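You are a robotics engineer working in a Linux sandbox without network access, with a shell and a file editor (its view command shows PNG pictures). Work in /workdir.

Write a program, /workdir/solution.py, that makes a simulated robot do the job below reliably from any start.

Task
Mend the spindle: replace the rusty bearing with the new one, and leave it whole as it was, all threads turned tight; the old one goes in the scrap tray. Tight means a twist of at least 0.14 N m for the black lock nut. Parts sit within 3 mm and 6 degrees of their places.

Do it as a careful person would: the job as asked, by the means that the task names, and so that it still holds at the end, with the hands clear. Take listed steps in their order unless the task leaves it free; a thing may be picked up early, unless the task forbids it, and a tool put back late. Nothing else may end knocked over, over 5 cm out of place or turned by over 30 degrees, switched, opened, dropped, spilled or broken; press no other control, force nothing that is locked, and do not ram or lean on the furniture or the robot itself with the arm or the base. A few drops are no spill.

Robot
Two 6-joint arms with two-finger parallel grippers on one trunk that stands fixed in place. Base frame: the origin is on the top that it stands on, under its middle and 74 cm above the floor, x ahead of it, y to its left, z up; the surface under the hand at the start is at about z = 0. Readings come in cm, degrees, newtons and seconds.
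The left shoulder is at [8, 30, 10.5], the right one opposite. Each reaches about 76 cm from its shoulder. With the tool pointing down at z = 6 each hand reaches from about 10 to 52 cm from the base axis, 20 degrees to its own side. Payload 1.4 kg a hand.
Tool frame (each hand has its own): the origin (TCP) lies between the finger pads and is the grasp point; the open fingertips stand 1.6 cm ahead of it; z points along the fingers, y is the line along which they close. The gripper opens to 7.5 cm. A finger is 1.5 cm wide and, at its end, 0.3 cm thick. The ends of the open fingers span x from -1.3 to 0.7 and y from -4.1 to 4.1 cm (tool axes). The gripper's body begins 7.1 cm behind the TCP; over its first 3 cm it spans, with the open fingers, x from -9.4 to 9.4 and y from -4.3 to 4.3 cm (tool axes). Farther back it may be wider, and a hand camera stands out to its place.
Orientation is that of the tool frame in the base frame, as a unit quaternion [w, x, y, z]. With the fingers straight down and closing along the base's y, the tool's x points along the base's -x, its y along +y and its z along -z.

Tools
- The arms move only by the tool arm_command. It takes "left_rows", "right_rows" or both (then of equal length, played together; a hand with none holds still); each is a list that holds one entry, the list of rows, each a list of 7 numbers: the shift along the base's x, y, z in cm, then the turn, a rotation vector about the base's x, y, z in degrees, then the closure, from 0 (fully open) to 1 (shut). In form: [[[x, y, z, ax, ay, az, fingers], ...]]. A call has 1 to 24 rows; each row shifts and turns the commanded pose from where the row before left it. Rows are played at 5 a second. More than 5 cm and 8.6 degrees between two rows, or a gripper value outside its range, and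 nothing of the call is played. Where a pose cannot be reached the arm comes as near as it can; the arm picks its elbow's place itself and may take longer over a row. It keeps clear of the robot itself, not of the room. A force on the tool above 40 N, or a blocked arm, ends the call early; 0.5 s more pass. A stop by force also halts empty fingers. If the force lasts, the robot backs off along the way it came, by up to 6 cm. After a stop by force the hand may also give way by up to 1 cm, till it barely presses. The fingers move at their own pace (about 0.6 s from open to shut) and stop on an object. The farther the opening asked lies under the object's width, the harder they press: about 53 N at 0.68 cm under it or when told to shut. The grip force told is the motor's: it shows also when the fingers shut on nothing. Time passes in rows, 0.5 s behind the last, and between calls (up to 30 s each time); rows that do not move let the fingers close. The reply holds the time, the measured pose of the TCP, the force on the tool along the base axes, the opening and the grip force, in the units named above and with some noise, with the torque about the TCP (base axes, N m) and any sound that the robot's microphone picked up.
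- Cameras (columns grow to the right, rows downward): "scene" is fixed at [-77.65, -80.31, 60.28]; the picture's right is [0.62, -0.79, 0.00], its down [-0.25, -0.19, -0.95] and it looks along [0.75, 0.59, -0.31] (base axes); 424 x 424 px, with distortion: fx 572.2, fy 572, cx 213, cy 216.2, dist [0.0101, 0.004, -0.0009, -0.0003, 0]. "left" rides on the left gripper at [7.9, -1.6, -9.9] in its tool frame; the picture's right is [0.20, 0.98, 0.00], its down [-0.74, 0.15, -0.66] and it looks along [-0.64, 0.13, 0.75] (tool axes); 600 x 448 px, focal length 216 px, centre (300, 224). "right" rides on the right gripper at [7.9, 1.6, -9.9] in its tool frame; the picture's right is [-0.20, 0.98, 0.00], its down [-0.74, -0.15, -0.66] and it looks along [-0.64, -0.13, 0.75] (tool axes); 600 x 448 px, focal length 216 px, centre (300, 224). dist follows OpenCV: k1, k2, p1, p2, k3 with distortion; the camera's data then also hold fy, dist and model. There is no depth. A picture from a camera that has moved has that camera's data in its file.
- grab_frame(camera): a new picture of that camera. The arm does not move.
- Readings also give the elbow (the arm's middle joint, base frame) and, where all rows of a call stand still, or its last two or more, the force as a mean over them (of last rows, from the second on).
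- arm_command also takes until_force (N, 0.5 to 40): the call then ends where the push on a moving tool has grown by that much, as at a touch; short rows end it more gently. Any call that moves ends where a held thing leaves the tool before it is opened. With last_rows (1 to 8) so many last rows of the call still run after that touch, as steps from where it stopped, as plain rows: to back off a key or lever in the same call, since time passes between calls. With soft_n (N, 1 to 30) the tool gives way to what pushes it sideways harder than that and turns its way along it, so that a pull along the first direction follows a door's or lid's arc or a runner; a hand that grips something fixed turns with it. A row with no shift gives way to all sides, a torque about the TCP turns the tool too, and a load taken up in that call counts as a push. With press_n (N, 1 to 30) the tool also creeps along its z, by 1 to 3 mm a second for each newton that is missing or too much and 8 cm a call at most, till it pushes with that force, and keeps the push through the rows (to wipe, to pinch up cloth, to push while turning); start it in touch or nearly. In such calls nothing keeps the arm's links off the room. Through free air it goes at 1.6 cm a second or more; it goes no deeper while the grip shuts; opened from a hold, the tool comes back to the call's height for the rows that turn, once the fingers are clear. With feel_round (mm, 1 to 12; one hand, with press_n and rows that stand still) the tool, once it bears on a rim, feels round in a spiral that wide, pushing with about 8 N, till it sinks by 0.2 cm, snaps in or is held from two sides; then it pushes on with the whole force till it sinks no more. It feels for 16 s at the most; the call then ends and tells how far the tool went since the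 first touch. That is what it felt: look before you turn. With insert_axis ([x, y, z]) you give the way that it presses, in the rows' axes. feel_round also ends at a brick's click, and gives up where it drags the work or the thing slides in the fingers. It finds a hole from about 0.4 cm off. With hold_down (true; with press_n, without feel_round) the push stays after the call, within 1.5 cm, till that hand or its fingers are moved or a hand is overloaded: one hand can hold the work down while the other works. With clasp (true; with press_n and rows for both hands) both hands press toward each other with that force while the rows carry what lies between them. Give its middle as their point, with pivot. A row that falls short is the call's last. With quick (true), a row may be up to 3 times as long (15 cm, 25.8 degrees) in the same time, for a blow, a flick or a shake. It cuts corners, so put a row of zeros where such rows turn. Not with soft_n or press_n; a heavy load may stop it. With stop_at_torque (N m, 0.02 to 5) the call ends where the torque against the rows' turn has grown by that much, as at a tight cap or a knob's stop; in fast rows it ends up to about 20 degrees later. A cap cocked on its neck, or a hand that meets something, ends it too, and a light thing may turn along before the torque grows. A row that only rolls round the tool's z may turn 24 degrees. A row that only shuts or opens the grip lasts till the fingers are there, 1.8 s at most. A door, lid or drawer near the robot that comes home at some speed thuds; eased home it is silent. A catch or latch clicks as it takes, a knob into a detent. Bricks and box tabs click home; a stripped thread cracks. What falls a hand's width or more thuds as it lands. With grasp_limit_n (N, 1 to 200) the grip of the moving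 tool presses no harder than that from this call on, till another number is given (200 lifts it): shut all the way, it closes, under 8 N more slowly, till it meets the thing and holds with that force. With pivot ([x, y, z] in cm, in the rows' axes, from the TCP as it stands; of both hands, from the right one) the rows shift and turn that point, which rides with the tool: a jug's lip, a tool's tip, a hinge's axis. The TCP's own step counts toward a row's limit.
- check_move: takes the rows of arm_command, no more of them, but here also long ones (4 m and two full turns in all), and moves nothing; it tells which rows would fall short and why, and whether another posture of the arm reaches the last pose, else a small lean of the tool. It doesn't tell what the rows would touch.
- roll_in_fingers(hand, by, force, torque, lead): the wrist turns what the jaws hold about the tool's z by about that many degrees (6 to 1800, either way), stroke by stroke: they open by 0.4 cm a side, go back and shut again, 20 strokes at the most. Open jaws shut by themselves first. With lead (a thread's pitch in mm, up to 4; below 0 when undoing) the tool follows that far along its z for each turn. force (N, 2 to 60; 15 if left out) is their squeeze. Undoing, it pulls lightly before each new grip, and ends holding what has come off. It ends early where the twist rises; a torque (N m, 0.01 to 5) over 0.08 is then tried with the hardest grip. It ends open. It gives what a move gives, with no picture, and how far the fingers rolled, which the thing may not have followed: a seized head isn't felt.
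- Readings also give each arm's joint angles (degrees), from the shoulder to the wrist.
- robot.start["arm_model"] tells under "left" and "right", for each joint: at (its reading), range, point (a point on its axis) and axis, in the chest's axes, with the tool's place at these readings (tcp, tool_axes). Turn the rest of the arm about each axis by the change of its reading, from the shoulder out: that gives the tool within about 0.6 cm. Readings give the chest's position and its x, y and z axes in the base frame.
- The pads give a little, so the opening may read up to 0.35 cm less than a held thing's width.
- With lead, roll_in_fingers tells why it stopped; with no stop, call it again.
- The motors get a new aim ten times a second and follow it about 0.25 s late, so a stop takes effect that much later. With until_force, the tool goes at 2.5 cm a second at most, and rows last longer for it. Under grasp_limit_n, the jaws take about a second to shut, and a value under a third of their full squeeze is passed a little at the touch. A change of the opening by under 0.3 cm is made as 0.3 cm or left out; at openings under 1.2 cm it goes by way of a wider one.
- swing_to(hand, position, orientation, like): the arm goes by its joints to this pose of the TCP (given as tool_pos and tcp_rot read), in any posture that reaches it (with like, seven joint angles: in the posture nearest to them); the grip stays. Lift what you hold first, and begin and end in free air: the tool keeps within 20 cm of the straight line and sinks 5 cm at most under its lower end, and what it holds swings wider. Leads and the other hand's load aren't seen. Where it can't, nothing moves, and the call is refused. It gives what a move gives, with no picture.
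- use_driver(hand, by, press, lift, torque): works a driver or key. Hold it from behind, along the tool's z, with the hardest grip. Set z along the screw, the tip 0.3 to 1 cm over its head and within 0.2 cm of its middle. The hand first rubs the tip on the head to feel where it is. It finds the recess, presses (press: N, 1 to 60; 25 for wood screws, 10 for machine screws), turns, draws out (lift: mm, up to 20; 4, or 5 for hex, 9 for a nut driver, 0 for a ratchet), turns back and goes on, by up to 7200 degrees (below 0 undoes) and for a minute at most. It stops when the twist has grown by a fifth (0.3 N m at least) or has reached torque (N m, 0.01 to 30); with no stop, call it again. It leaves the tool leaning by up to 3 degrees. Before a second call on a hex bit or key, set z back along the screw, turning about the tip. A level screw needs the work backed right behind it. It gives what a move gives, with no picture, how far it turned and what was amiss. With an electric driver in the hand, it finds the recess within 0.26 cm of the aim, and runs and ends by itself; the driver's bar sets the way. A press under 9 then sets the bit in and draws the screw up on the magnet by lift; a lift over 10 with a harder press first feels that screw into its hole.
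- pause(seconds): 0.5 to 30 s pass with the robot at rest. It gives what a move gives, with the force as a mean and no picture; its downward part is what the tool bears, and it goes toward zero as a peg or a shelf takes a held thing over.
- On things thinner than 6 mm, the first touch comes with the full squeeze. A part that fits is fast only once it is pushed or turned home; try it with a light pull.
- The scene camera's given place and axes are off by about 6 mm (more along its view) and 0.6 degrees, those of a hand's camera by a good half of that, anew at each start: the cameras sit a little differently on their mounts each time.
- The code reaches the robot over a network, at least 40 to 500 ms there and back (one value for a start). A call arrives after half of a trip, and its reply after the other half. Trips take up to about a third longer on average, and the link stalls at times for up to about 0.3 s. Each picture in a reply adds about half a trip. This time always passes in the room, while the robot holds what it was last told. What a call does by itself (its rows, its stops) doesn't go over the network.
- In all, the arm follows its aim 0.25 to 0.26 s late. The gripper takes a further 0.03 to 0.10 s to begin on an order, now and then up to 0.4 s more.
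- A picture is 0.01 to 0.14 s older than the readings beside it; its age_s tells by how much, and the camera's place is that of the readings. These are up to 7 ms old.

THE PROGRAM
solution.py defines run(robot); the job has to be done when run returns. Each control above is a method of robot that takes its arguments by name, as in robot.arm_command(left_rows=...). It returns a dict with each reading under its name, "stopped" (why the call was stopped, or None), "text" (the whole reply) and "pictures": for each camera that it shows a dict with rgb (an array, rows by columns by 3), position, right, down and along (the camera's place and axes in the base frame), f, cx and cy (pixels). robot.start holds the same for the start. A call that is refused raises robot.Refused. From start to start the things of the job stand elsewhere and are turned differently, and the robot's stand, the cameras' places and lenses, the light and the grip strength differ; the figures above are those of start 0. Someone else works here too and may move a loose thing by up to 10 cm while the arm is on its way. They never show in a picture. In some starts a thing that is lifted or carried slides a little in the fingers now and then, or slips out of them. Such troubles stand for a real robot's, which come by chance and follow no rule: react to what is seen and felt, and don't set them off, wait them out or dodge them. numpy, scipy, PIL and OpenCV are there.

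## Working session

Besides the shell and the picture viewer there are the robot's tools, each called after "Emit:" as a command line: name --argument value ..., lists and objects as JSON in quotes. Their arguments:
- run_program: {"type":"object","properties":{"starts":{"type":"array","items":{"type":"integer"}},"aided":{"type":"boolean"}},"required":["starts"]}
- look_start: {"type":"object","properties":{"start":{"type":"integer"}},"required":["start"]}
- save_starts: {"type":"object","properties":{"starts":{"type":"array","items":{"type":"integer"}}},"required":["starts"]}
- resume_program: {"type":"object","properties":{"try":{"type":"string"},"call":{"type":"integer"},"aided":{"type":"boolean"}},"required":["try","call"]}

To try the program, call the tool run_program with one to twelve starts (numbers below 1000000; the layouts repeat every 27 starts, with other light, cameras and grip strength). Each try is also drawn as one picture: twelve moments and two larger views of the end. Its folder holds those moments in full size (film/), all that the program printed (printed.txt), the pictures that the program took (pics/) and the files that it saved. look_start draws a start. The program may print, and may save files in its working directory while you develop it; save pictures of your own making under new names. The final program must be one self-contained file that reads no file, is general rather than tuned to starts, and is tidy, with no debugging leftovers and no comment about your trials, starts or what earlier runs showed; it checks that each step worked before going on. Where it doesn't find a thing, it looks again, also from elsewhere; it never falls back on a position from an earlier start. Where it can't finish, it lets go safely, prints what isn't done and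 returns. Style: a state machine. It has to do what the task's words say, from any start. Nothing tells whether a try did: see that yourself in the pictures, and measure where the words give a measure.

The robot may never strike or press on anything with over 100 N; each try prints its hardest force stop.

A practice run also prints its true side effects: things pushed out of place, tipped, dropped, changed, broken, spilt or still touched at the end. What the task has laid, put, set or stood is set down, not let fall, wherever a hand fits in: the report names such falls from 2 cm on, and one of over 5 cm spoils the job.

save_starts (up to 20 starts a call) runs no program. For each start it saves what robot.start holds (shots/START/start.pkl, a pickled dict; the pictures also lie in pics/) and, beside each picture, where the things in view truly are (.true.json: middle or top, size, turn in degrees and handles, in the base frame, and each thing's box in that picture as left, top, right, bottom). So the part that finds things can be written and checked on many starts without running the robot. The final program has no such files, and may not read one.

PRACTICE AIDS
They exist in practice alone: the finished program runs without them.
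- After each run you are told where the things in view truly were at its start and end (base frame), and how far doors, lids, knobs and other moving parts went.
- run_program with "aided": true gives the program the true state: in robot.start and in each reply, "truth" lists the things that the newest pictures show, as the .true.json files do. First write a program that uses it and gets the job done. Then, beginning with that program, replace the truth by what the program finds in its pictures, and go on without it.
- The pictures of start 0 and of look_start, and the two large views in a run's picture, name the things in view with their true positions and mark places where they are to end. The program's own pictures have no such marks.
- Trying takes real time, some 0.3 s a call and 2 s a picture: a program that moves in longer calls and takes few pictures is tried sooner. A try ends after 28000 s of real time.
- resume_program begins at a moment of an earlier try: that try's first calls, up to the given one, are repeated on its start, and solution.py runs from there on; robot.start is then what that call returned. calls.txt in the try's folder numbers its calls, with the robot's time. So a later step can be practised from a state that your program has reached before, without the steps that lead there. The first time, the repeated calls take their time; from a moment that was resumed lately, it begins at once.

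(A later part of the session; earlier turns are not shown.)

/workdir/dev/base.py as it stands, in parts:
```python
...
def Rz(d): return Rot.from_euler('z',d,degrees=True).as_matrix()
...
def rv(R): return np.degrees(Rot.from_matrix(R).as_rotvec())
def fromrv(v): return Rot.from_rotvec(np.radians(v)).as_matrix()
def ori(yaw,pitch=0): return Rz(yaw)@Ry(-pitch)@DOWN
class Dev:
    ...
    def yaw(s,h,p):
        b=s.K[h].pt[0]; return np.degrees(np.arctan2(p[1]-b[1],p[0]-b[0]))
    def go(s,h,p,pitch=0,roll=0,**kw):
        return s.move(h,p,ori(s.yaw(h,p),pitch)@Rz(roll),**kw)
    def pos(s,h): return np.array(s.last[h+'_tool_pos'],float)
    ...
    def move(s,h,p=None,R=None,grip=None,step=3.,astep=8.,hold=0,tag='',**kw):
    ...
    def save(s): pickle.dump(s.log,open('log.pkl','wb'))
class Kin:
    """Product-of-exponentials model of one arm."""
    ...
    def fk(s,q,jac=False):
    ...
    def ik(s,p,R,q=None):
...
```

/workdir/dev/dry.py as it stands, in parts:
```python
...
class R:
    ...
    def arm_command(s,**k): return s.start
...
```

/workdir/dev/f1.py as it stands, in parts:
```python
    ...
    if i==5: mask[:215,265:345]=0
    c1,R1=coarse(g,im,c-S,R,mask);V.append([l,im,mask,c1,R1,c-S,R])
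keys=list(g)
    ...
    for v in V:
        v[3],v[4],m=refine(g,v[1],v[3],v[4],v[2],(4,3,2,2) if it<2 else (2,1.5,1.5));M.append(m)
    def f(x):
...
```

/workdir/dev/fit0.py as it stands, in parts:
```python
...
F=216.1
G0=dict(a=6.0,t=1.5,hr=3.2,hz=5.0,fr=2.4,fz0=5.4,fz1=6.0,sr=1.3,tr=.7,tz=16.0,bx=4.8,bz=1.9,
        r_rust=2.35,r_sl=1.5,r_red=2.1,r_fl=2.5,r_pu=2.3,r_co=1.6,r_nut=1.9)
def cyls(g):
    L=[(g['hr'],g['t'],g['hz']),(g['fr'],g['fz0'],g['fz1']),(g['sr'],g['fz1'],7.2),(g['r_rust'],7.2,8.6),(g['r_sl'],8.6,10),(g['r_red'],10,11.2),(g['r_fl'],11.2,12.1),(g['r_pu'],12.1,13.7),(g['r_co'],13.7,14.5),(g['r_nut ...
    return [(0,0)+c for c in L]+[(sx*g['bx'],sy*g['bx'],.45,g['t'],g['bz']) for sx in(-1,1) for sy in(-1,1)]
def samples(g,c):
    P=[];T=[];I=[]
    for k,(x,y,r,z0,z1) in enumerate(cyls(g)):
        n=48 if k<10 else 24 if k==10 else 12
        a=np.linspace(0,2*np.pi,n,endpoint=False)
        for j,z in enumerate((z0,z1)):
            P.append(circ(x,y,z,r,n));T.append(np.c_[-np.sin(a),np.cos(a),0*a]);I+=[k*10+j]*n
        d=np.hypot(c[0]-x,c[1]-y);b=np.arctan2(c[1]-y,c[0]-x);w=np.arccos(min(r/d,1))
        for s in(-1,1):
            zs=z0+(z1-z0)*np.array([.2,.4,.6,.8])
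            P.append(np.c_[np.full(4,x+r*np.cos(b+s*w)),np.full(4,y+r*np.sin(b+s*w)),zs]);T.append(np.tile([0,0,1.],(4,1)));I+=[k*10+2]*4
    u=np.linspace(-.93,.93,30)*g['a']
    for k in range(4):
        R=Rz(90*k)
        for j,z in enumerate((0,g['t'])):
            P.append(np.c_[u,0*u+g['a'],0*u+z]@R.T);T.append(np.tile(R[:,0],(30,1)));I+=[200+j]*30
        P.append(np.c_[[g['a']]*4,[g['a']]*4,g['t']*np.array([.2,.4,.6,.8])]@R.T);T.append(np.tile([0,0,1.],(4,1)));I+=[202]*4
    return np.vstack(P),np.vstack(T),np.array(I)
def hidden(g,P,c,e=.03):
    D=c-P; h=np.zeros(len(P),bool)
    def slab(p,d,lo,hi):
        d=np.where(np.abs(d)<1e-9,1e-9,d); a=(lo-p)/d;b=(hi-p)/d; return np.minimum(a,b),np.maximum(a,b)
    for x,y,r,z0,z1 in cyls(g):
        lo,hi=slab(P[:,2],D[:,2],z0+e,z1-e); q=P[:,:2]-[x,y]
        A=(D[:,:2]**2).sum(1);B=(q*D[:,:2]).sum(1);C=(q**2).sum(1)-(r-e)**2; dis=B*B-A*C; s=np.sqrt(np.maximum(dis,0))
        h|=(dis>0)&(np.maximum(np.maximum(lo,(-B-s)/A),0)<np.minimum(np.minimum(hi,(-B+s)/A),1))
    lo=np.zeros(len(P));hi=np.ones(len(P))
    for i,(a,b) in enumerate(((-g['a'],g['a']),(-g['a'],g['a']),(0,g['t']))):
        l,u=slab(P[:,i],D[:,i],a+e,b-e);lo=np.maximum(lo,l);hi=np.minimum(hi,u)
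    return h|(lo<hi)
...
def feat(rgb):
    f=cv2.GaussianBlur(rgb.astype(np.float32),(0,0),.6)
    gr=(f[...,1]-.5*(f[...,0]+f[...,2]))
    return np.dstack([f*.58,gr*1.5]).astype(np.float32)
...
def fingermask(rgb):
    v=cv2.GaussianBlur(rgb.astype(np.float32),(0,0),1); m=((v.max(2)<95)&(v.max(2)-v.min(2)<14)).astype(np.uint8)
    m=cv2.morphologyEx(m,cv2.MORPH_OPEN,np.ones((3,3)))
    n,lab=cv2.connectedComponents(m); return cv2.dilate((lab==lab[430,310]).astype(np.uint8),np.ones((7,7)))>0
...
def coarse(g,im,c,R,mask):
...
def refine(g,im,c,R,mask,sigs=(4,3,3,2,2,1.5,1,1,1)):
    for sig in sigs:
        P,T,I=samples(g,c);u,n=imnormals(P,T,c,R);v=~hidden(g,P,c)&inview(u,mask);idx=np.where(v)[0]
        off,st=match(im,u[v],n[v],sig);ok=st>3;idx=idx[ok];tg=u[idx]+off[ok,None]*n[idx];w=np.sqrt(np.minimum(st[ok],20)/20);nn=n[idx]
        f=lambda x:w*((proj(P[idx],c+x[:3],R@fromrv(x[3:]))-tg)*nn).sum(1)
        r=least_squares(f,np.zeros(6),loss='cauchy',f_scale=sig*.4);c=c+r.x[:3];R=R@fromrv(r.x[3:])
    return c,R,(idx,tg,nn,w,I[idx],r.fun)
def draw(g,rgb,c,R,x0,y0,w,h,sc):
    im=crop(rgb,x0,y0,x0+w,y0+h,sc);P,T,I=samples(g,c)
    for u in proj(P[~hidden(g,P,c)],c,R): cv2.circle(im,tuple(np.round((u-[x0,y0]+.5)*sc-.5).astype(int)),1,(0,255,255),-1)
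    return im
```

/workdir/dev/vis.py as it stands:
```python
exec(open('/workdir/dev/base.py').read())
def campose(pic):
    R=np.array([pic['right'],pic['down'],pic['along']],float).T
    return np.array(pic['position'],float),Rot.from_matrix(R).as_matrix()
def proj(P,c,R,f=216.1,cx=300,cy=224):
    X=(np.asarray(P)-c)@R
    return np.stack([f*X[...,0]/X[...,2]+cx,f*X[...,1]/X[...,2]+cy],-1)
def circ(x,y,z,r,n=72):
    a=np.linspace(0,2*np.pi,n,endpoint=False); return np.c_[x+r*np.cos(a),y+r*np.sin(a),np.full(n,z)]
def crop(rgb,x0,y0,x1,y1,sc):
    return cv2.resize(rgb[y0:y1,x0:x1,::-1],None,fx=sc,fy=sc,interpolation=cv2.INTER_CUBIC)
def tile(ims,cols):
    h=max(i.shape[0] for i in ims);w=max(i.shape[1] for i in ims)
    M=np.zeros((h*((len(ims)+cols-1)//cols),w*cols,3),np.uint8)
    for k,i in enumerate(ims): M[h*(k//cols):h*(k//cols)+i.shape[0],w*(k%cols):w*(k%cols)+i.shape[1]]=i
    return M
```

View /workdir/pics/a.png

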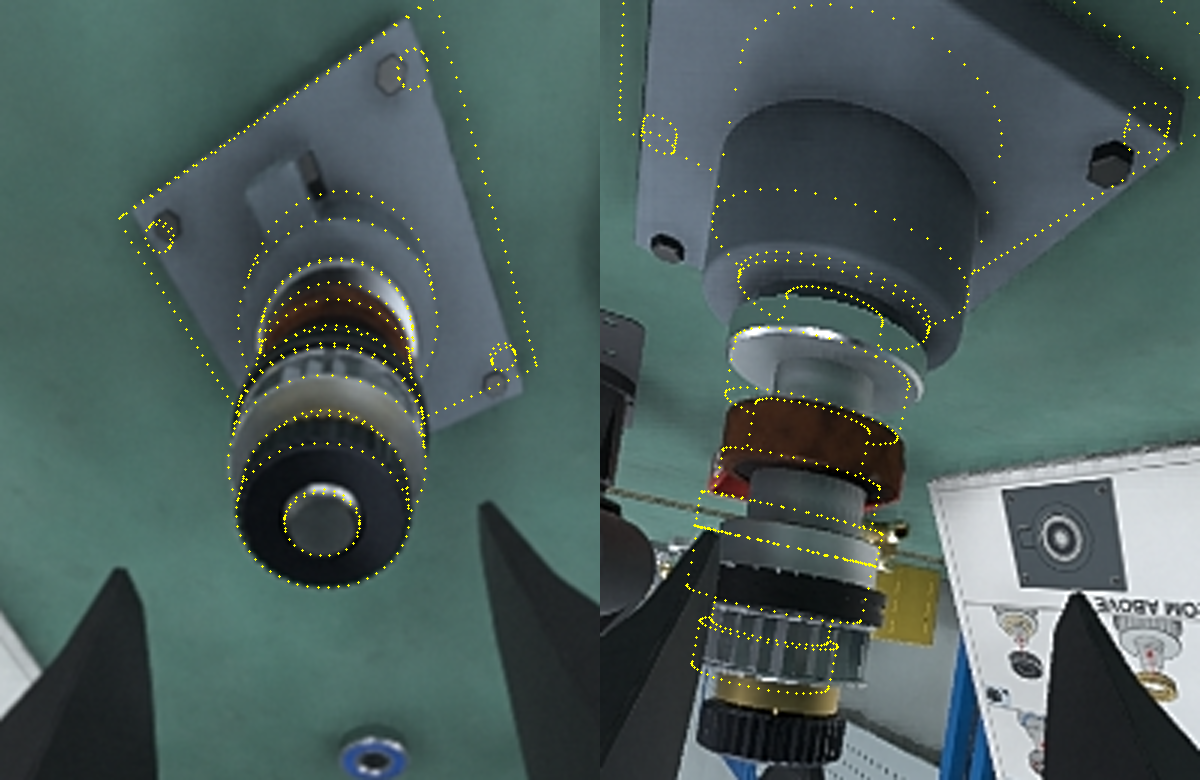

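```bash
cd /workdir; cat > dev/f2.py <<'E'
exec(open('dev/fit0.py').read())
log=pickle.load(open('runs/006_start0/log.pkl','rb'));S=np.array([14,-5,0.])
obs={3:[('c',1,-1,101,22),('c',-1,1,505,218),('b',1,-1,138,43),('b',-1,1,478,212),('s',0,0,322,385)],
5:[('c',-1,-1,408,18),('c',1,-1,134,210),('c',-1,1,523,392),('b',-1,-1,391,74),('b',1,-1,167,226),('b',-1,1,495,384),('s',0,0,323,524)],
7:[('c',1,1,556,78),('c',-1,-1,157,284),('b',1,1,514,98),('b',-1,-1,181,278),('s',0,0,317,457)],
10:[('c',1,1,577,146),('f',1,1,584,97),('c',-1,-1,37,243),('b',1,1,511,169),('b',-1,-1,67,249),('z',15.8,0,166,738),('z',12.1,0,196,610),('z',8.6,0,212,468)]}
def f(x):
    ax,ay,t,bx,by,bz=x[:6];out=[]
    for j,(i,o) in enumerate(obs.items()):
        c,R=campose(log[i]['pic']);y=x[6+6*j:][:6];c=c-S+y[:3];R=R@fromrv(y[3:]);out+=[*(y[:3]/.5),*(y[3:]/4)]
        for k,a,b,u,v in o:
            P={'c':[a*ax,b*ay,t],'f':[a*ax,b*ay,0],'b':[a*bx,b*by,bz],'s':[0,0,15.9],'z':[0,0,a]}[k]
            out+=list((proj(P,c,R)-(np.array([u+.5,v+.5])/3-.5+[200,10]))/(2 if k=='z' else .5))
    return np.array(out)
r=least_squares(f,np.r_[6,6,1.5,5,5,2,np.zeros(24)]);print(r.x[:6]);print(r.x[6:].reshape(-1,6));print(r.fun)
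pickle.dump({i:r.x[6+6*j:][:6] for j,i in enumerate(obs)},open('dev/init.pkl','wb'))
E
python3 dev/f2.py
```

```text
[5.17 6.22 1.11 4.27 5.28 1.45]
[[-0.12  0.03  0.37 -2.06 -1.48 -3.45]
 [ 0.01  0.39  0.2  -1.88 -1.71 -3.47]
 [-0.39  0.26 -0.23  0.28 -0.07  0.04]
 [-0.36  0.15  0.26  1.6   0.5   0.17]]
[-0.23  0.06  0.74 -0.51 -0.37 -0.86 -0.41  0.58  0.12  0.19  0.3  -0.66 -0.08 -0.08  0.07  0.04  0.01  0.77  0.4  -0.47 -0.43 -0.87 -0.33 -0.32 -0.44 -0.01 -0.11 -0.34  0.51  0.55  0.27 -0.07  0.09
  0.15  0.01  0.05 -0.78  0.52 -0.47  0.07 -0.02  0.01 -0.68 -0.51 -0.48  0.32  0.87  0.55  0.4  -0.2  -0.13 -0.16 -0.72  0.3   0.52  0.4   0.12  0.04 -0.39  0.12 -0.12 -0.21 -0.05 -0.49  0.45 -0.06
  0.29  0.32  0.46  0.76 -0.92 -0.77 -0.19  1.42]
```

```bash
cd /workdir; python3 - <<'E'
s=open('dev/fit0.py').read()
s=s.replace("G0=dict(a=6.0,t=1.5,hr=3.2,hz=5.0,fr=2.4,fz0=5.4,fz1=6.0,sr=1.3,tr=.7,tz=16.0,bx=4.8,bz=1.9,","G0=dict(ax=5.2,ay=6.2,t=1.15,hr=3.2,hz=4.6,fr=2.4,fz0=5.1,fz1=5.9,sr=1.3,tr=.8,tz=15.9,bx=4.3,by=5.3,bz=1.5,")
s=s.replace("sy*g['bx']","sy*g['by']")
s=s.replace("""    u=np.linspace(-.93,.93,30)*g['a']
    for k in range(4):
        R=Rz(90*k)
""","""    for k in range(4):
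        R=Rz(90*k);a,b=(g['ax'],g['ay']) if k%2==0 else (g['ay'],g['ax']);u=np.linspace(-.93,.93,30)*a
""").replace("0*u+g['a']","0*u+b").replace("[g['a']]*4,[g['a']]*4","[a]*4,[b]*4").replace("((-g['a'],g['a']),(-g['a'],g['a'])","((-g['ax'],g['ax']),(-g['ay'],g['ay'])")
open('dev/fit0.py','w').write(s)
s=open('dev/f1.py').read()
s=s.replace("c1,R1=coarse(g,im,c-S,R,mask);","""ini=pickle.load(open('dev/init.pkl','rb'));c1,R1=(c-S+ini[i][:3],R@fromrv(ini[i][3:])) if i in ini else coarse(g,im,c-S,R,mask);""").replace("(4,3,2,2) if it<2","(2.5,2,2) if it<2")
open('dev/f1.py','w').write(s)
E
time python3 dev/f1.py
```

```text
{'ax': 5.2, 'ay': 6.24, 't': 1.07, 'hr': 3.4, 'hz': 4.23, 'fr': 2.5, 'fz0': 4.87, 'fz1': 5.76, 'sr': 1.3, 'tr': 0.84, 'tz': 15.76, 'bx': 4.26, 'by': 5.26, 'bz': 1.47, 'r_rust': 2.34, 'r_sl': 1.51, 'r_red': 2.12, 'r_fl': 2.5, 'r_pu': 2.33, 'r_co': 1.57, 'r_nut': 1.87}
right dcam [0.03 0.44 0.22] dtcp [0.47 0.39 0.46] drot [-0.68 -3.92  0.45] [72.2, -2.6, 0.0, 84.2, 83.2, 90.6, 0.2]
right dcam [0.1  0.47 0.13] dtcp [0.56 0.46 0.36] drot [-0.62 -3.89  1.12] [72.4, 3.6, 0.0, 84.0, 86.1, 90.7, 0.2]
right dcam [0.07 0.57 0.07] dtcp [0.55 0.61 0.32] drot [-0.49 -3.92  1.49] [72.3, 8.1, 0.0, 83.9, 87.3, 90.7, 0.3]
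left dcam [-0.39  0.14 -0.23] dtcp [-0.39  0.21 -0.31] drot [0.45 0.11 0.04] [77.1, 19.2, 0.0, 59.9, 85.2, 90.5, 0.2]
left dcam [-0.37  0.14 -0.27] dtcp [-0.41  0.21 -0.35] drot [ 0.48  0.12 -0.12] [77.1, 22.8, 0.0, 59.3, 86.9, 90.4, 0.2]
left dcam [-0.11  0.27 -0.37] dtcp [-0.27  0.2  -0.43] drot [ 0.41 -0.26 -0.79] [73.0, -26.0, 0.0, 125.5, 30.4, 90.3, 0.4]
left dcam [-0.15  0.21 -0.21] dtcp [-0.25  0.17 -0.39] drot [ 0.89 -0.06 -0.49] [73.2, -25.7, 0.0, 136.6, 18.8, 90.4, 0.5]
right dcam [-0.07 -0.82  0.35] dtcp [ 0.97 -0.34  1.25] drot [ 2.53 -6.66  0.68] [63.6, 10.6, 0.0, 85.4, 84.6, 93.0, -8.0]
left dcam [-0.09  0.32  0.04] dtcp [-0.1   0.35 -0.02] drot [ 0.35  0.02 -0.03] [37.9, -14.7, 0.0, 130.9, 40.2, 72.2, -17.6]
real	0m54.614s
user	0m58.035s
sys	0m0.208s
```

View /workdir/pics/a.png

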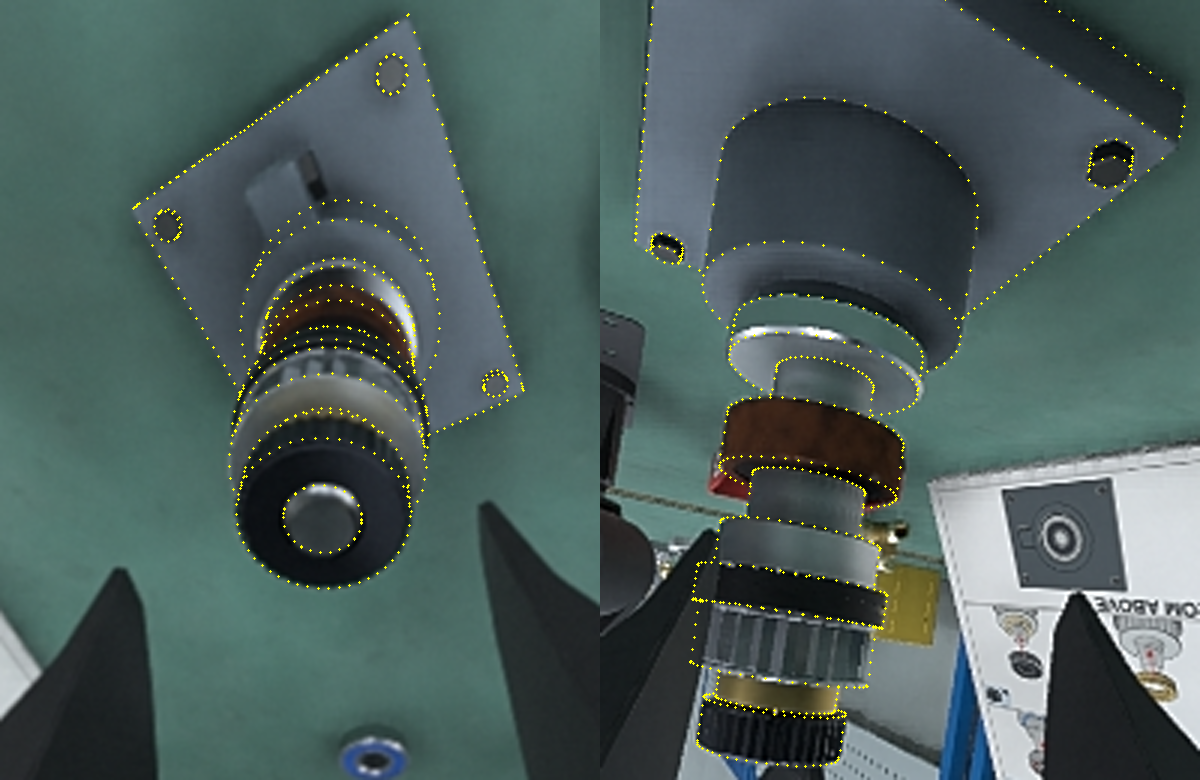

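```bash
cd /workdir; cat > dev/e3.py <<'E'
def run(robot):
    d=Dev(robot); d.show=lambda *a:None
    T={t['name']:t for t in robot.start['truth']}; S=np.array(T['rusty bearing']['centre']);S[2]=0
    d.log.append(dict(start={k:v for k,v in robot.start.items()},S=S))
    rng=np.random.default_rng(1)
    def jmove(h,p,R):
        K=d.K[h];q0=K.ik(*d.cmd[h])[0];q1,e,m=K.ik(np.array(p,float),R)
        if e>.01 or m<1: return False
        n=int(max(np.abs(q1-q0).max()/5,2))+1; rows=[];pp,RR=d.cmd[h]
        for i in range(1,n+1):
            p2,R2=K.fk(q0+(q1-q0)*i/n);rows.append([*map(float,p2-pp),*map(float,rv(R2@RR.T)),d.grip[h]]);pp,RR=p2,R2
            if np.linalg.norm(rows[-1][3:6])>8.5: return False
        rows+=[[0,0,0,0,0,0,d.grip[h]]]*2
        for i in range(0,len(rows),24):
            d.last=robot.arm_command(**{h+'_rows':[rows[i:i+24]]})
            if d.last['stopped'] or 'out of reach' in d.last['text']: print(d.last['text'][-400:]); d.cmd[h]=(d.pos(h),d.R(h)); return True
        d.cmd[h]=(pp,RR);return True
    def grab(h,tag):
        d.grab(h,tag);d.log[-1]['cmd']=d.cmd[h]
    try:
      for h,sg in(('right',-1),('left',1)):
        d.go(h,[26,sg*27,15],5)
        for g in (0,.3,.6,.85,0):
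            d.move(h,grip=g,hold=5);grab(h,'finger')
        b=d.K[h].pt[0]
        d.go(h,[20,sg*16,22],25)
        for pit,z in ((25,24),(20,20.5),(30,21),(20,22)):
            if jmove(h,S+[0,0,z],ori(d.yaw(h,S),pit)): grab(h,'sp')
        k=0
        while k<12:
            p=S+[rng.uniform(-3,6),sg*rng.uniform(-1,8),rng.uniform(21,26)]
            if jmove(h,p,ori(d.yaw(h,p),rng.uniform(5,35))@Rz(rng.uniform(-35,35))): grab(h,'sp');k+=1
        d.go(h,[22,S[1]+sg*16,22],28)
        for dx,dy,z in ((9,15,12),(9,15,5),(12,17,6),(4,16,6),(4,17,12)):
            p=S+[dx,sg*dy,z];y=d.yaw(h,p);ys=np.degrees(np.arctan2(*(S-p)[1::-1]))
            if np.hypot(*(p-b)[:2])>17 and jmove(h,p,ori(y,10)@Rz(-np.clip(ys-y,-60,60)*.7)): grab(h,'low')
        jmove(h,[26,sg*27,15],ori(d.yaw(h,[26,sg*27]),5))
    finally: d.save()
E
cat dev/base.py dev/e3.py > solution.py
```

```text
(no output)
```

Emit:
run_program --starts '[1,4,5,8,11,15]' --aided true

```text
start 1: the program ran to its end; ended at 146 s after 108 calls; force stops 0; side effects: none; picture: runs/007_start1/film.png
truly, at the start (base frame, cm): new bearing middle [7.5, 8.2, 0.7], turned 159.0 degrees; steel spacer sleeve middle [14.0, -5.0, 9.3], turned -90.0 degrees; red bearing middle [14.0, -5.0, 10.6], turned -90.0 degrees; black flinger ring middle [14.0, -5.0, 11.7], turned -90.0 degrees; toothed pulley middle [14.0, -5.0, 12.9], turned -90.0 degrees; brass thrust collar middle [14.0, -5.0, 14.1], turned -90.0 degrees; black lock nut middle [14.0, -5.0, 15.2], turned -90.0 degrees; rusty bearing middle [14.0, -5.0, 7.9], turned -90.0 degrees; scrap top [21.0, -35.0, 0.4], turned -90.0 degrees; oil can middle [47.0, 40.0, 9.3], turned -90.0 degrees; scrap tray middle [21.0, -35.0, 1.5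], turned -90.0 degrees; leaflet middle [45.0, -8.4, 13.3], turned -102.0 degrees; yellow-marked valve body middle [34.5, -53.0, 2.5], turned -90.0 degrees
truly, at the end (base frame, cm): new bearing middle [7.5, 8.2, 0.7], turned 159.0 degrees; steel spacer sleeve middle [14.0, -5.0, 9.3], turned -90.0 degrees; red bearing middle [14.0, -5.0, 10.6], turned -90.0 degrees; black flinger ring middle [14.0, -5.0, 11.7], turned -90.0 degrees; toothed pulley middle [14.0, -5.0, 12.9], turned -90.0 degrees; brass thrust collar middle [14.0, -5.0, 14.1], turned -90.0 degrees; black lock nut middle [14.0, -5.0, 15.2], turned -90.0 degrees; rusty bearing middle [14.0, -5.0, 7.9], turned -90.0 degrees; scrap top [21.0, -35.0, 0.4], turned -90.0 degrees; scrap tray middle [21.0, -35.0, 1.5], turned -90.0 degrees; oil can middle [47.0, 40.0, 9.3], turned -90.0 degrees; leaflet middle [45.0, -8.4, 13.3], turned -102.0 degrees; yellow-marked valve body middle [34.5, -53.0, 2.5], turned -90.0 degrees

start 4: the program ran to its end; ended at 129 s after 108 calls; force stops 0; side effects: none; picture: runs/007_start4/film.png
truly, at the start (base frame, cm): new bearing middle [23.3, 3.6, 0.7], turned -91.0 degrees; steel spacer sleeve middle [14.0, -10.0, 9.3], turned -90.0 degrees; red bearing middle [14.0, -10.0, 10.6], turned -90.0 degrees; black flinger ring middle [14.0, -10.0, 11.7], turned -90.0 degrees; toothed pulley middle [14.0, -10.0, 12.9], turned -90.0 degrees; brass thrust collar middle [14.0, -10.0, 14.1], turned -90.0 degrees; black lock nut middle [14.0, -10.0, 15.2], turned -90.0 degrees; rusty bearing middle [14.0, -10.0, 7.9], turned -90.0 degrees; scrap top [21.0, -40.0, 0.4], turned -90.0 degrees; oil can middle [47.0, 35.0, 9.3], turned -90.0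 degrees; scrap tray middle [21.0, -40.0, 1.5], turned -90.0 degrees; leaflet middle [42.8, -10.8, 13.3], turned -81.0 degrees; yellow-marked valve body middle [34.5, -58.0, 2.5], turned -90.0 degrees
truly, at the end (base frame, cm): new bearing middle [23.3, 3.6, 0.7], turned -91.0 degrees; steel spacer sleeve middle [14.0, -10.0, 9.3], turned -90.0 degrees; red bearing middle [14.0, -10.0, 10.6], turned -90.0 degrees; black flinger ring middle [14.0, -10.0, 11.7], turned -90.0 degrees; toothed pulley middle [14.0, -10.0, 12.9], turned -90.0 degrees; brass thrust collar middle [14.0, -10.0, 14.1], turned -90.0 degrees; black lock nut middle [14.0, -10.0, 15.2], turned -90.0 degrees; rusty bearing middle [14.0, -10.0, 7.9], turned -90.0 degrees; scrap top [21.0, -40.0, 0.4], turned -90.0 degrees; scrap tray middle [21.0, -40.0, 1.5], turned -90.0 degrees; leaflet middle [42.8, -10.8, 13.3], turned -81.0 degrees; oil can middle [47.0, 35.0, 9.3], turned -90.0 degrees; yellow-marked valve body middle [34.5, -58.0, 2.5], turned -90.0 degrees

start 5: the program ran to its end; ended at 128 s after 108 calls; force stops 0; side effects: none; picture: runs/007_start5/film.png
truly, at the start (base frame, cm): new bearing middle [17.4, 18.2, 0.7], turned 57.0 degrees; steel spacer sleeve middle [14.0, 5.0, 9.3], turned -90.0 degrees; red bearing middle [14.0, 5.0, 10.6], turned -90.0 degrees; black flinger ring middle [14.0, 5.0, 11.7], turned -90.0 degrees; toothed pulley middle [14.0, 5.0, 12.9], turned -90.0 degrees; brass thrust collar middle [14.0, 5.0, 14.1], turned -90.0 degrees; black lock nut middle [14.0, 5.0, 15.2], turned -90.0 degrees; rusty bearing middle [14.0, 5.0, 7.9], turned -90.0 degrees; scrap top [21.0, -25.0, 0.4], turned -90.0 degrees; yellow-marked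 valve body middle [34.5, -43.0, 2.5], turned -90.0 degrees; oil can middle [47.0, 50.0, 9.3], turned -90.0 degrees; scrap tray middle [21.0, -25.0, 1.5], turned -90.0 degrees; leaflet middle [45.5, 0.4, 13.3], turned -92.0 degrees
truly, at the end (base frame, cm): new bearing middle [17.4, 18.2, 0.7], turned 57.0 degrees; steel spacer sleeve middle [14.0, 5.0, 9.3], turned -90.0 degrees; red bearing middle [14.0, 5.0, 10.6], turned -90.0 degrees; black flinger ring middle [14.0, 5.0, 11.7], turned -90.0 degrees; toothed pulley middle [14.0, 5.0, 12.9], turned -90.0 degrees; brass thrust collar middle [14.0, 5.0, 14.1], turned -90.0 degrees; black lock nut middle [14.0, 5.0, 15.2], turned -90.0 degrees; rusty bearing middle [14.0, 5.0, 7.9], turned -90.0 degrees; scrap top [21.0, -25.0, 0.4], turned -90.0 degrees; scrap tray middle [21.0, -25.0, 1.5], turned -90.0 degrees; yellow-marked valve body middle [34.5, -43.0, 2.5], turned -90.0 degrees; oil can middle [47.0, 50.0, 9.3], turned -90.0 degrees; leaflet middle [45.5, 0.4, 13.3], turned -92.0 degrees

start 8: the program ran to its end; ended at 157 s after 108 calls; force stops 0; side effects: none; picture: runs/007_start8/film.png
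truly, at the start (base frame, cm): new bearing middle [22.5, 5.6, 0.7], turned -17.0 degrees; steel spacer sleeve middle [14.0, -5.0, 9.3], turned -90.0 degrees; red bearing middle [14.0, -5.0, 10.6], turned -90.0 degrees; black flinger ring middle [14.0, -5.0, 11.7], turned -90.0 degrees; toothed pulley middle [14.0, -5.0, 12.9], turned -90.0 degrees; brass thrust collar middle [14.0, -5.0, 14.1], turned -90.0 degrees; black lock nut middle [14.0, -5.0, 15.2], turned -90.0 degrees; rusty bearing middle [14.0, -5.0, 7.9], turned -90.0 degrees; scrap top [21.0, -35.0, 0.4], turned -90.0 degrees; oil can middle [47.0, 40.0, 9.3], turned -90.0 degrees; scrap tray middle [21.0, -35.0, 1.5], turned -90.0 degrees; yellow-marked valve body middle [34.5, -53.0, 2.5], turned -90.0 degrees; leaflet middle [46.6, -3.9, 13.3], turned -79.0 degrees
truly, at the end (base frame, cm): new bearing middle [22.5, 5.6, 0.7], turned -17.0 degrees; steel spacer sleeve middle [14.0, -5.0, 9.3], turned -90.0 degrees; red bearing middle [14.0, -5.0, 10.6], turned -90.0 degrees; black flinger ring middle [14.0, -5.0, 11.7], turned -90.0 degrees; toothed pulley middle [14.0, -5.0, 12.9], turned -90.0 degrees; brass thrust collar middle [14.0, -5.0, 14.1], turned -90.0 degrees; black lock nut middle [14.0, -5.0, 15.2], turned -90.0 degrees; rusty bearing middle [14.0, -5.0, 7.9], turned -90.0 degrees; scrap top [21.0, -35.0, 0.4], turned -90.0 degrees; scrap tray middle [21.0, -35.0, 1.5], turned -90.0 degrees; oil can middle [47.0, 40.0, 9.3], turned -90.0 degrees; yellow-marked valve body middle [34.5, -53.0, 2.5], turned -90.0 degrees; leaflet middle [46.6, -3.9, 13.3], turned -79.0 degrees

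start 11: the program ran to its end; ended at 121 s after 108 calls; force stops 0; side effects: none; picture: runs/007_start11/film.png
truly, at the start (base frame, cm): new bearing middle [21.2, 34.8, 0.7], turned -89.0 degrees; steel spacer sleeve middle [14.0, 5.0, 9.3], turned -90.0 degrees; red bearing middle [14.0, 5.0, 10.6], turned -90.0 degrees; black flinger ring middle [14.0, 5.0, 11.7], turned -90.0 degrees; toothed pulley middle [14.0, 5.0, 12.9], turned -90.0 degrees; brass thrust collar middle [14.0, 5.0, 14.1], turned -90.0 degrees; black lock nut middle [14.0, 5.0, 15.2], turned -90.0 degrees; rusty bearing middle [14.0, 5.0, 7.9], turned -90.0 degrees; scrap top [21.0, -25.0, 0.4], turned -90.0 degrees; scrap tray middle [21.0, -25.0, 1.5], turned -90.0 degrees; yellow-marked valve body middle [34.5, -43.0, 2.5], turned -90.0 degrees; oil can middle [47.0, 50.0, 9.3], turned -90.0 degrees; leaflet middle [46.7, -3.8, 13.3], turned -97.0 degrees
truly, at the end (base frame, cm): new bearing middle [21.2, 34.8, 0.7], turned -89.0 degrees; steel spacer sleeve middle [14.0, 5.0, 9.3], turned -90.0 degrees; red bearing middle [14.0, 5.0, 10.6], turned -90.0 degrees; black flinger ring middle [14.0, 5.0, 11.7], turned -90.0 degrees; toothed pulley middle [14.0, 5.0, 12.9], turned -90.0 degrees; brass thrust collar middle [14.0, 5.0, 14.1], turned -90.0 degrees; black lock nut middle [14.0, 5.0, 15.2], turned -90.0 degrees; rusty bearing middle [14.0, 5.0, 7.9], turned -90.0 degrees; scrap top [21.0, -25.0, 0.4], turned -90.0 degrees; scrap tray middle [21.0, -25.0, 1.5], turned -90.0 degrees; yellow-marked valve body middle [34.5, -43.0, 2.5], turned -90.0 degrees; leaflet middle [46.7, -3.8, 13.3], turned -97.0 degrees

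start 15: the program ran to its end; ended at 154 s after 108 calls; force stops 0; side effects: none; picture: runs/007_start15/film.png
truly, at the start (base frame, cm): new bearing middle [16.0, 13.8, 0.7], turned -159.0 degrees; steel spacer sleeve middle [14.0, -5.0, 9.3], turned -90.0 degrees; red bearing middle [14.0, -5.0, 10.6], turned -90.0 degrees; black flinger ring middle [14.0, -5.0, 11.7], turned -90.0 degrees; toothed pulley middle [14.0, -5.0, 12.9], turned -90.0 degrees; brass thrust collar middle [14.0, -5.0, 14.1], turned -90.0 degrees; black lock nut middle [14.0, -5.0, 15.2], turned -90.0 degrees; rusty bearing middle [14.0, -5.0, 7.9], turned -90.0 degrees; scrap top [21.0, -35.0, 0.4], turned -90.0 degrees; oil can middle [47.0, 40.0, 9.3], turned -90.0 degrees; scrap tray middle [21.0, -35.0, 1.5], turned -90.0 degrees; yellow-marked valve body middle [34.5, -53.0, 2.5], turned -90.0 degrees; leaflet middle [44.7, 0.4, 13.3], turned -90.0 degrees
truly, at the end (base frame, cm): new bearing middle [16.0, 13.8, 0.7], turned -159.0 degrees; steel spacer sleeve middle [14.0, -5.0, 9.3], turned -90.0 degrees; red bearing middle [14.0, -5.0, 10.6], turned -90.0 degrees; black flinger ring middle [14.0, -5.0, 11.7], turned -90.0 degrees; toothed pulley middle [14.0, -5.0, 12.9], turned -90.0 degrees; brass thrust collar middle [14.0, -5.0, 14.1], turned -90.0 degrees; black lock nut middle [14.0, -5.0, 15.2], turned -90.0 degrees; rusty bearing middle [14.0, -5.0, 7.9], turned -90.0 degrees; scrap top [21.0, -35.0, 0.4], turned -90.0 degrees; scrap tray middle [21.0, -35.0, 1.5], turned -90.0 degrees; oil can middle [47.0, 40.0, 9.3], turned -90.0 degrees; yellow-marked valve body middle [34.5, -53.0, 2.5], turned -90.0 degrees; leaflet middle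 [44.7, 0.4, 13.3], turned -90.0 degrees
```

```bash
cd /workdir; cat > dev/f3.py <<'E'
exec(open('dev/fit0.py').read())
import sys
g=pickle.load(open('dev/g.pkl','rb'))
def mount0(start,h):
    c,R=campose(start['pictures'][h]);K=Kin(start,h);p,Rt=K.p0,K.R0
    return Rt.T@(c-p),Rt.T@R
def model(K,M,q,x):
    p,R=K.fk(q+x[:6]);return p+R@(M[0]+x[6:9]),R@M[1]@fromrv(x[9:12])
SIG=np.r_[[2.]*6,[.35]*3,[.4]*3]
out={}
for s in map(int,sys.argv[1:]):
    log=pickle.load(open(f'runs/007_start{s}/log.pkl','rb'));st=log[0]['start'];S=log[0]['S']
    for h in('right','left'):
        K=Kin(st,h);M=mount0(st,h);x=np.zeros(12);V=[]
        for l in log[1:]:
            if l['cam']!=h or l['tag']=='finger': continue
            q=np.array(l['read'][h+'_joint angles'])[K.idx];c0,R0=campose(l['pic'])
            q=K.ik(c0-R0@M[1].T@M[0],R0@M[1].T,q)[0]
            c,R=model(K,M,q,x);im=feat(l['pic']['rgb']);mask=fingermask(l['pic']['rgb']);mask[:185]=0
            c=c-S
            if len(V)<2: c,R=coarse(g,im,c,R,mask)
            c,R,m=refine(g,im,c,R,mask)
            P=samples(g,c)[0][m[0]];f=lambda y:m[3]*((proj(P,c+y[:3],R@fromrv(y[3:]))-m[1])*m[2]).sum(1)/(1+(m[5]/.5)**2)
            J=np.array([(f(e*1e-4)-f(0*e))/1e-4 for e in np.eye(6)]).T
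            V.append(dict(q=q,c=c+S,R=R,c0=c0,R0=R0,H=J.T@J,n=int((np.abs(m[5])<.5).sum()),N=len(m[5]),tag=l['tag'],l=l['read'],cmd=l['cmd']))
            def res(x):
                o=[x/SIG]
                for v in V:
                    c,R=model(K,M,v['q'],x);o.append(np.r_[(c-v['c'])/.1,rv(v['R'].T@R)/.3])
                return np.concatenate(o)
            r=least_squares(res,x,loss='soft_l1');x=r.x
        e=r.fun[12:].reshape(-1,6)*[.1,.1,.1,.3,.3,.3]
        print(s,h,'x',x,'rms',np.sqrt((e**2).mean(0)),'inl',[round(v['n']/v['N'],1) for v in V])
        out[s,h]=dict(V=V,x=x,M=M,start={k:v for k,v in st.items() if k!='pictures'},e=e,S=S)
pickle.dump(out,open(f'dev/cal{sys.argv[1]}.pkl','wb'))
E
export OMP_NUM_THREADS=1 OPENBLAS_NUM_THREADS=1; (python3 dev/f3.py 1 4 5 > /tmp/a.txt 2>&1 &  python3 dev/f3.py 8 11 15 >/tmp/b.txt 2>&1; wait); cat /tmp/a.txt /tmp/b.txt
```

```text
1 right x [ 1.74  0.72  0.8  -1.75  0.63 -1.3   0.11  0.25 -0.38 -0.29 -0.2  -0.41] rms [0.17 0.17 0.12 0.31 0.22 0.5 ] inl [0.7, 0.8, 0.7, 0.8, 0.8, 0.8, 0.8, 0.7, 0.7, 0.7, 0.8, 0.8, 0.7, 0.7, 0.8, 0.8, 0.9, 0.8, 0.7]
1 left x [ 5.69  2.08 -5.39 -0.18  5.07 -1.3  -0.07  0.88 -0.12  1.22 -1.15 -2.35] rms [1.33 1.01 1.27 3.68 3.9  2.18] inl [0.5, 0.7, 0.6, 0.5, 0.5, 0.5, 0.6, 0.5, 0.5, 0.5, 0.6, 0.5, 0.6, 0.7, 0.5, 0.5, 0.7, 0.6, 0.5, 0.7, 0.6]
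4 right x [ 3.51  0.38  1.38 -5.2   1.99  2.28 -0.21 -0.08 -2.44  1.71 -0.32 -0.12] rms [0.95 0.91 0.63 2.28 4.45 2.49] inl [0.5, 0.8, 0.6, 0.6, 0.6, 0.6, 0.5, 0.7, 0.5, 0.6, 0.6, 0.5, 0.5, 0.6, 0.5, 0.6, 0.6, 0.6, 0.7]
4 left x [-0.37 -0.71  2.01  3.52  2.11  1.36 -3.02  0.31  0.56  2.    0.8   0.22] rms [0.47 1.07 1.78 3.8  1.59 1.9 ] inl [0.5, 0.5, 0.5, 0.6, 0.5, 0.6, 0.6, 0.5, 0.6, 0.6, 0.5, 0.5, 0.6, 0.6, 0.5, 0.6, 0.9, 0.6, 0.7, 0.6, 1.0]
5 right x [-0.03 -0.14 -0.03  1.35  1.46 -0.03  0.42  0.75 -0.63 -0.35 -0.51 -1.15] rms [ 2.1  10.15  8.95 18.64  7.18  6.31] inl [0.6, 0.7, 0.7, 0.7, 0.7, 0.7, 0.7, 0.7, 0.7, 0.8, 0.7, 0.7, 0.7, 0.7, 0.7, 0.7, 0.9, 0.6, 0.6, 0.9, 0.9]
5 left x [-3.    1.36 -0.85  1.09 -2.63  1.73 -0.51 -0.71 -0.11  0.54  1.02  2.19] rms [0.56 0.66 0.57 1.66 1.25 1.01] inl [0.5, 0.8, 0.6, 0.6, 0.5, 0.6, 0.6, 0.6, 0.7, 0.7, 0.6, 0.6, 0.7, 0.5, 0.6, 0.8, 0.6, 0.6, 0.7]
8 right x [-1.51  0.44 -0.22  2.85 -0.41 -4.3   0.47 -0.35  0.21  0.03 -0.2  -0.16] rms [0.56 0.67 0.62 2.4  2.01 1.63] inl [0.5, 0.8, 0.6, 0.8, 0.8, 0.8, 0.8, 0.7, 0.7, 0.8, 0.8, 0.8, 0.8, 0.7, 0.8, 0.8, 0.7, 0.6, 0.6]
8 left x [-1.55  0.15  2.19  0.13 -0.52 -2.5  -0.5  -0.09 -0.69  0.39  0.2   0.4 ] rms [0.82 0.53 0.64 1.46 1.71 1.3 ] inl [0.6, 0.8, 0.8, 0.8, 0.8, 0.8, 0.8, 0.8, 0.8, 0.8, 0.7, 0.7, 0.8, 0.7, 0.8, 0.8, 0.8, 0.7, 0.6, 0.6, 0.8]
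11 right x [-1.83  4.26 -0.69  0.29 -1.88 -1.88  0.15  0.76 -2.71  1.58 -0.28 -1.12] rms [0.45 1.13 1.65 4.15 1.6  0.85] inl [0.6, 0.5, 0.5, 0.6, 0.6, 0.5, 0.6, 0.5, 0.6, 0.6, 0.5, 0.6, 0.6, 0.5, 0.6, 0.6, 0.9, 0.7, 0.6, 0.6, 0.7]
11 left x [ 1.18 -0.21  0.04 -1.55  1.08  1.35  0.33 -0.87 -0.34 -0.27  0.21  0.24] rms [0.18 0.47 0.31 1.18 1.4  0.48] inl [0.6, 0.8, 0.7, 0.7, 0.8, 0.7, 0.8, 0.8, 0.8, 0.7, 0.8, 0.7, 0.8, 0.7, 0.7, 0.8, 0.7, 0.7, 0.8]
15 right x [-1.95  2.36  1.23 -0.44 -1.61  2.49 -0.84 -0.03 -2.03  1.25 -0.9  -0.3 ] rms [0.39 0.8  1.   2.24 1.88 1.81] inl [0.5, 0.8, 0.5, 0.5, 0.5, 0.6, 0.5, 0.5, 0.6, 0.7, 0.6, 0.6, 0.6, 0.5, 0.5, 0.5, 0.6, 0.6, 0.5]
15 left x [-0.67  3.74 -2.71  2.16 -0.37 -0.18 -0.01 -0.02 -1.73  0.63 -0.04 -0.02] rms [0.78 0.61 1.11 2.21 1.19 1.64] inl [0.5, 0.5, 0.6, 0.6, 0.5, 0.6, 0.5, 0.6, 0.5, 0.5, 0.6, 0.6, 0.5, 0.5, 0.5, 0.6, 0.9, 0.6, 0.5, 0.8, 0.6]
```

```bash
cd /workdir; cat > dev/v1.py <<'E'
exec(open('dev/fit0.py').read())
g=pickle.load(open('dev/g.pkl','rb'));C={**pickle.load(open('dev/cal1.pkl','rb')),**pickle.load(open('dev/cal8.pkl','rb'))}
ims=[]
for s,h in C:
    log=[l for l in pickle.load(open(f'runs/007_start{s}/log.pkl','rb'))[1:] if l['cam']==h and l['tag']!='finger']
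    v=C[s,h]['V'][1];im=draw(g,log[1]['pic']['rgb'],v['c']-C[s,h]['S'],v['R'],220,0,170,220,2);cv2.putText(im,f'{s}{h}',(3,15),0,.5,(0,0,255),2);ims.append(im)
cv2.imwrite('pics/a.png',tile(ims,4))
E
python3 dev/v1.py
```

```text
(no output)
```

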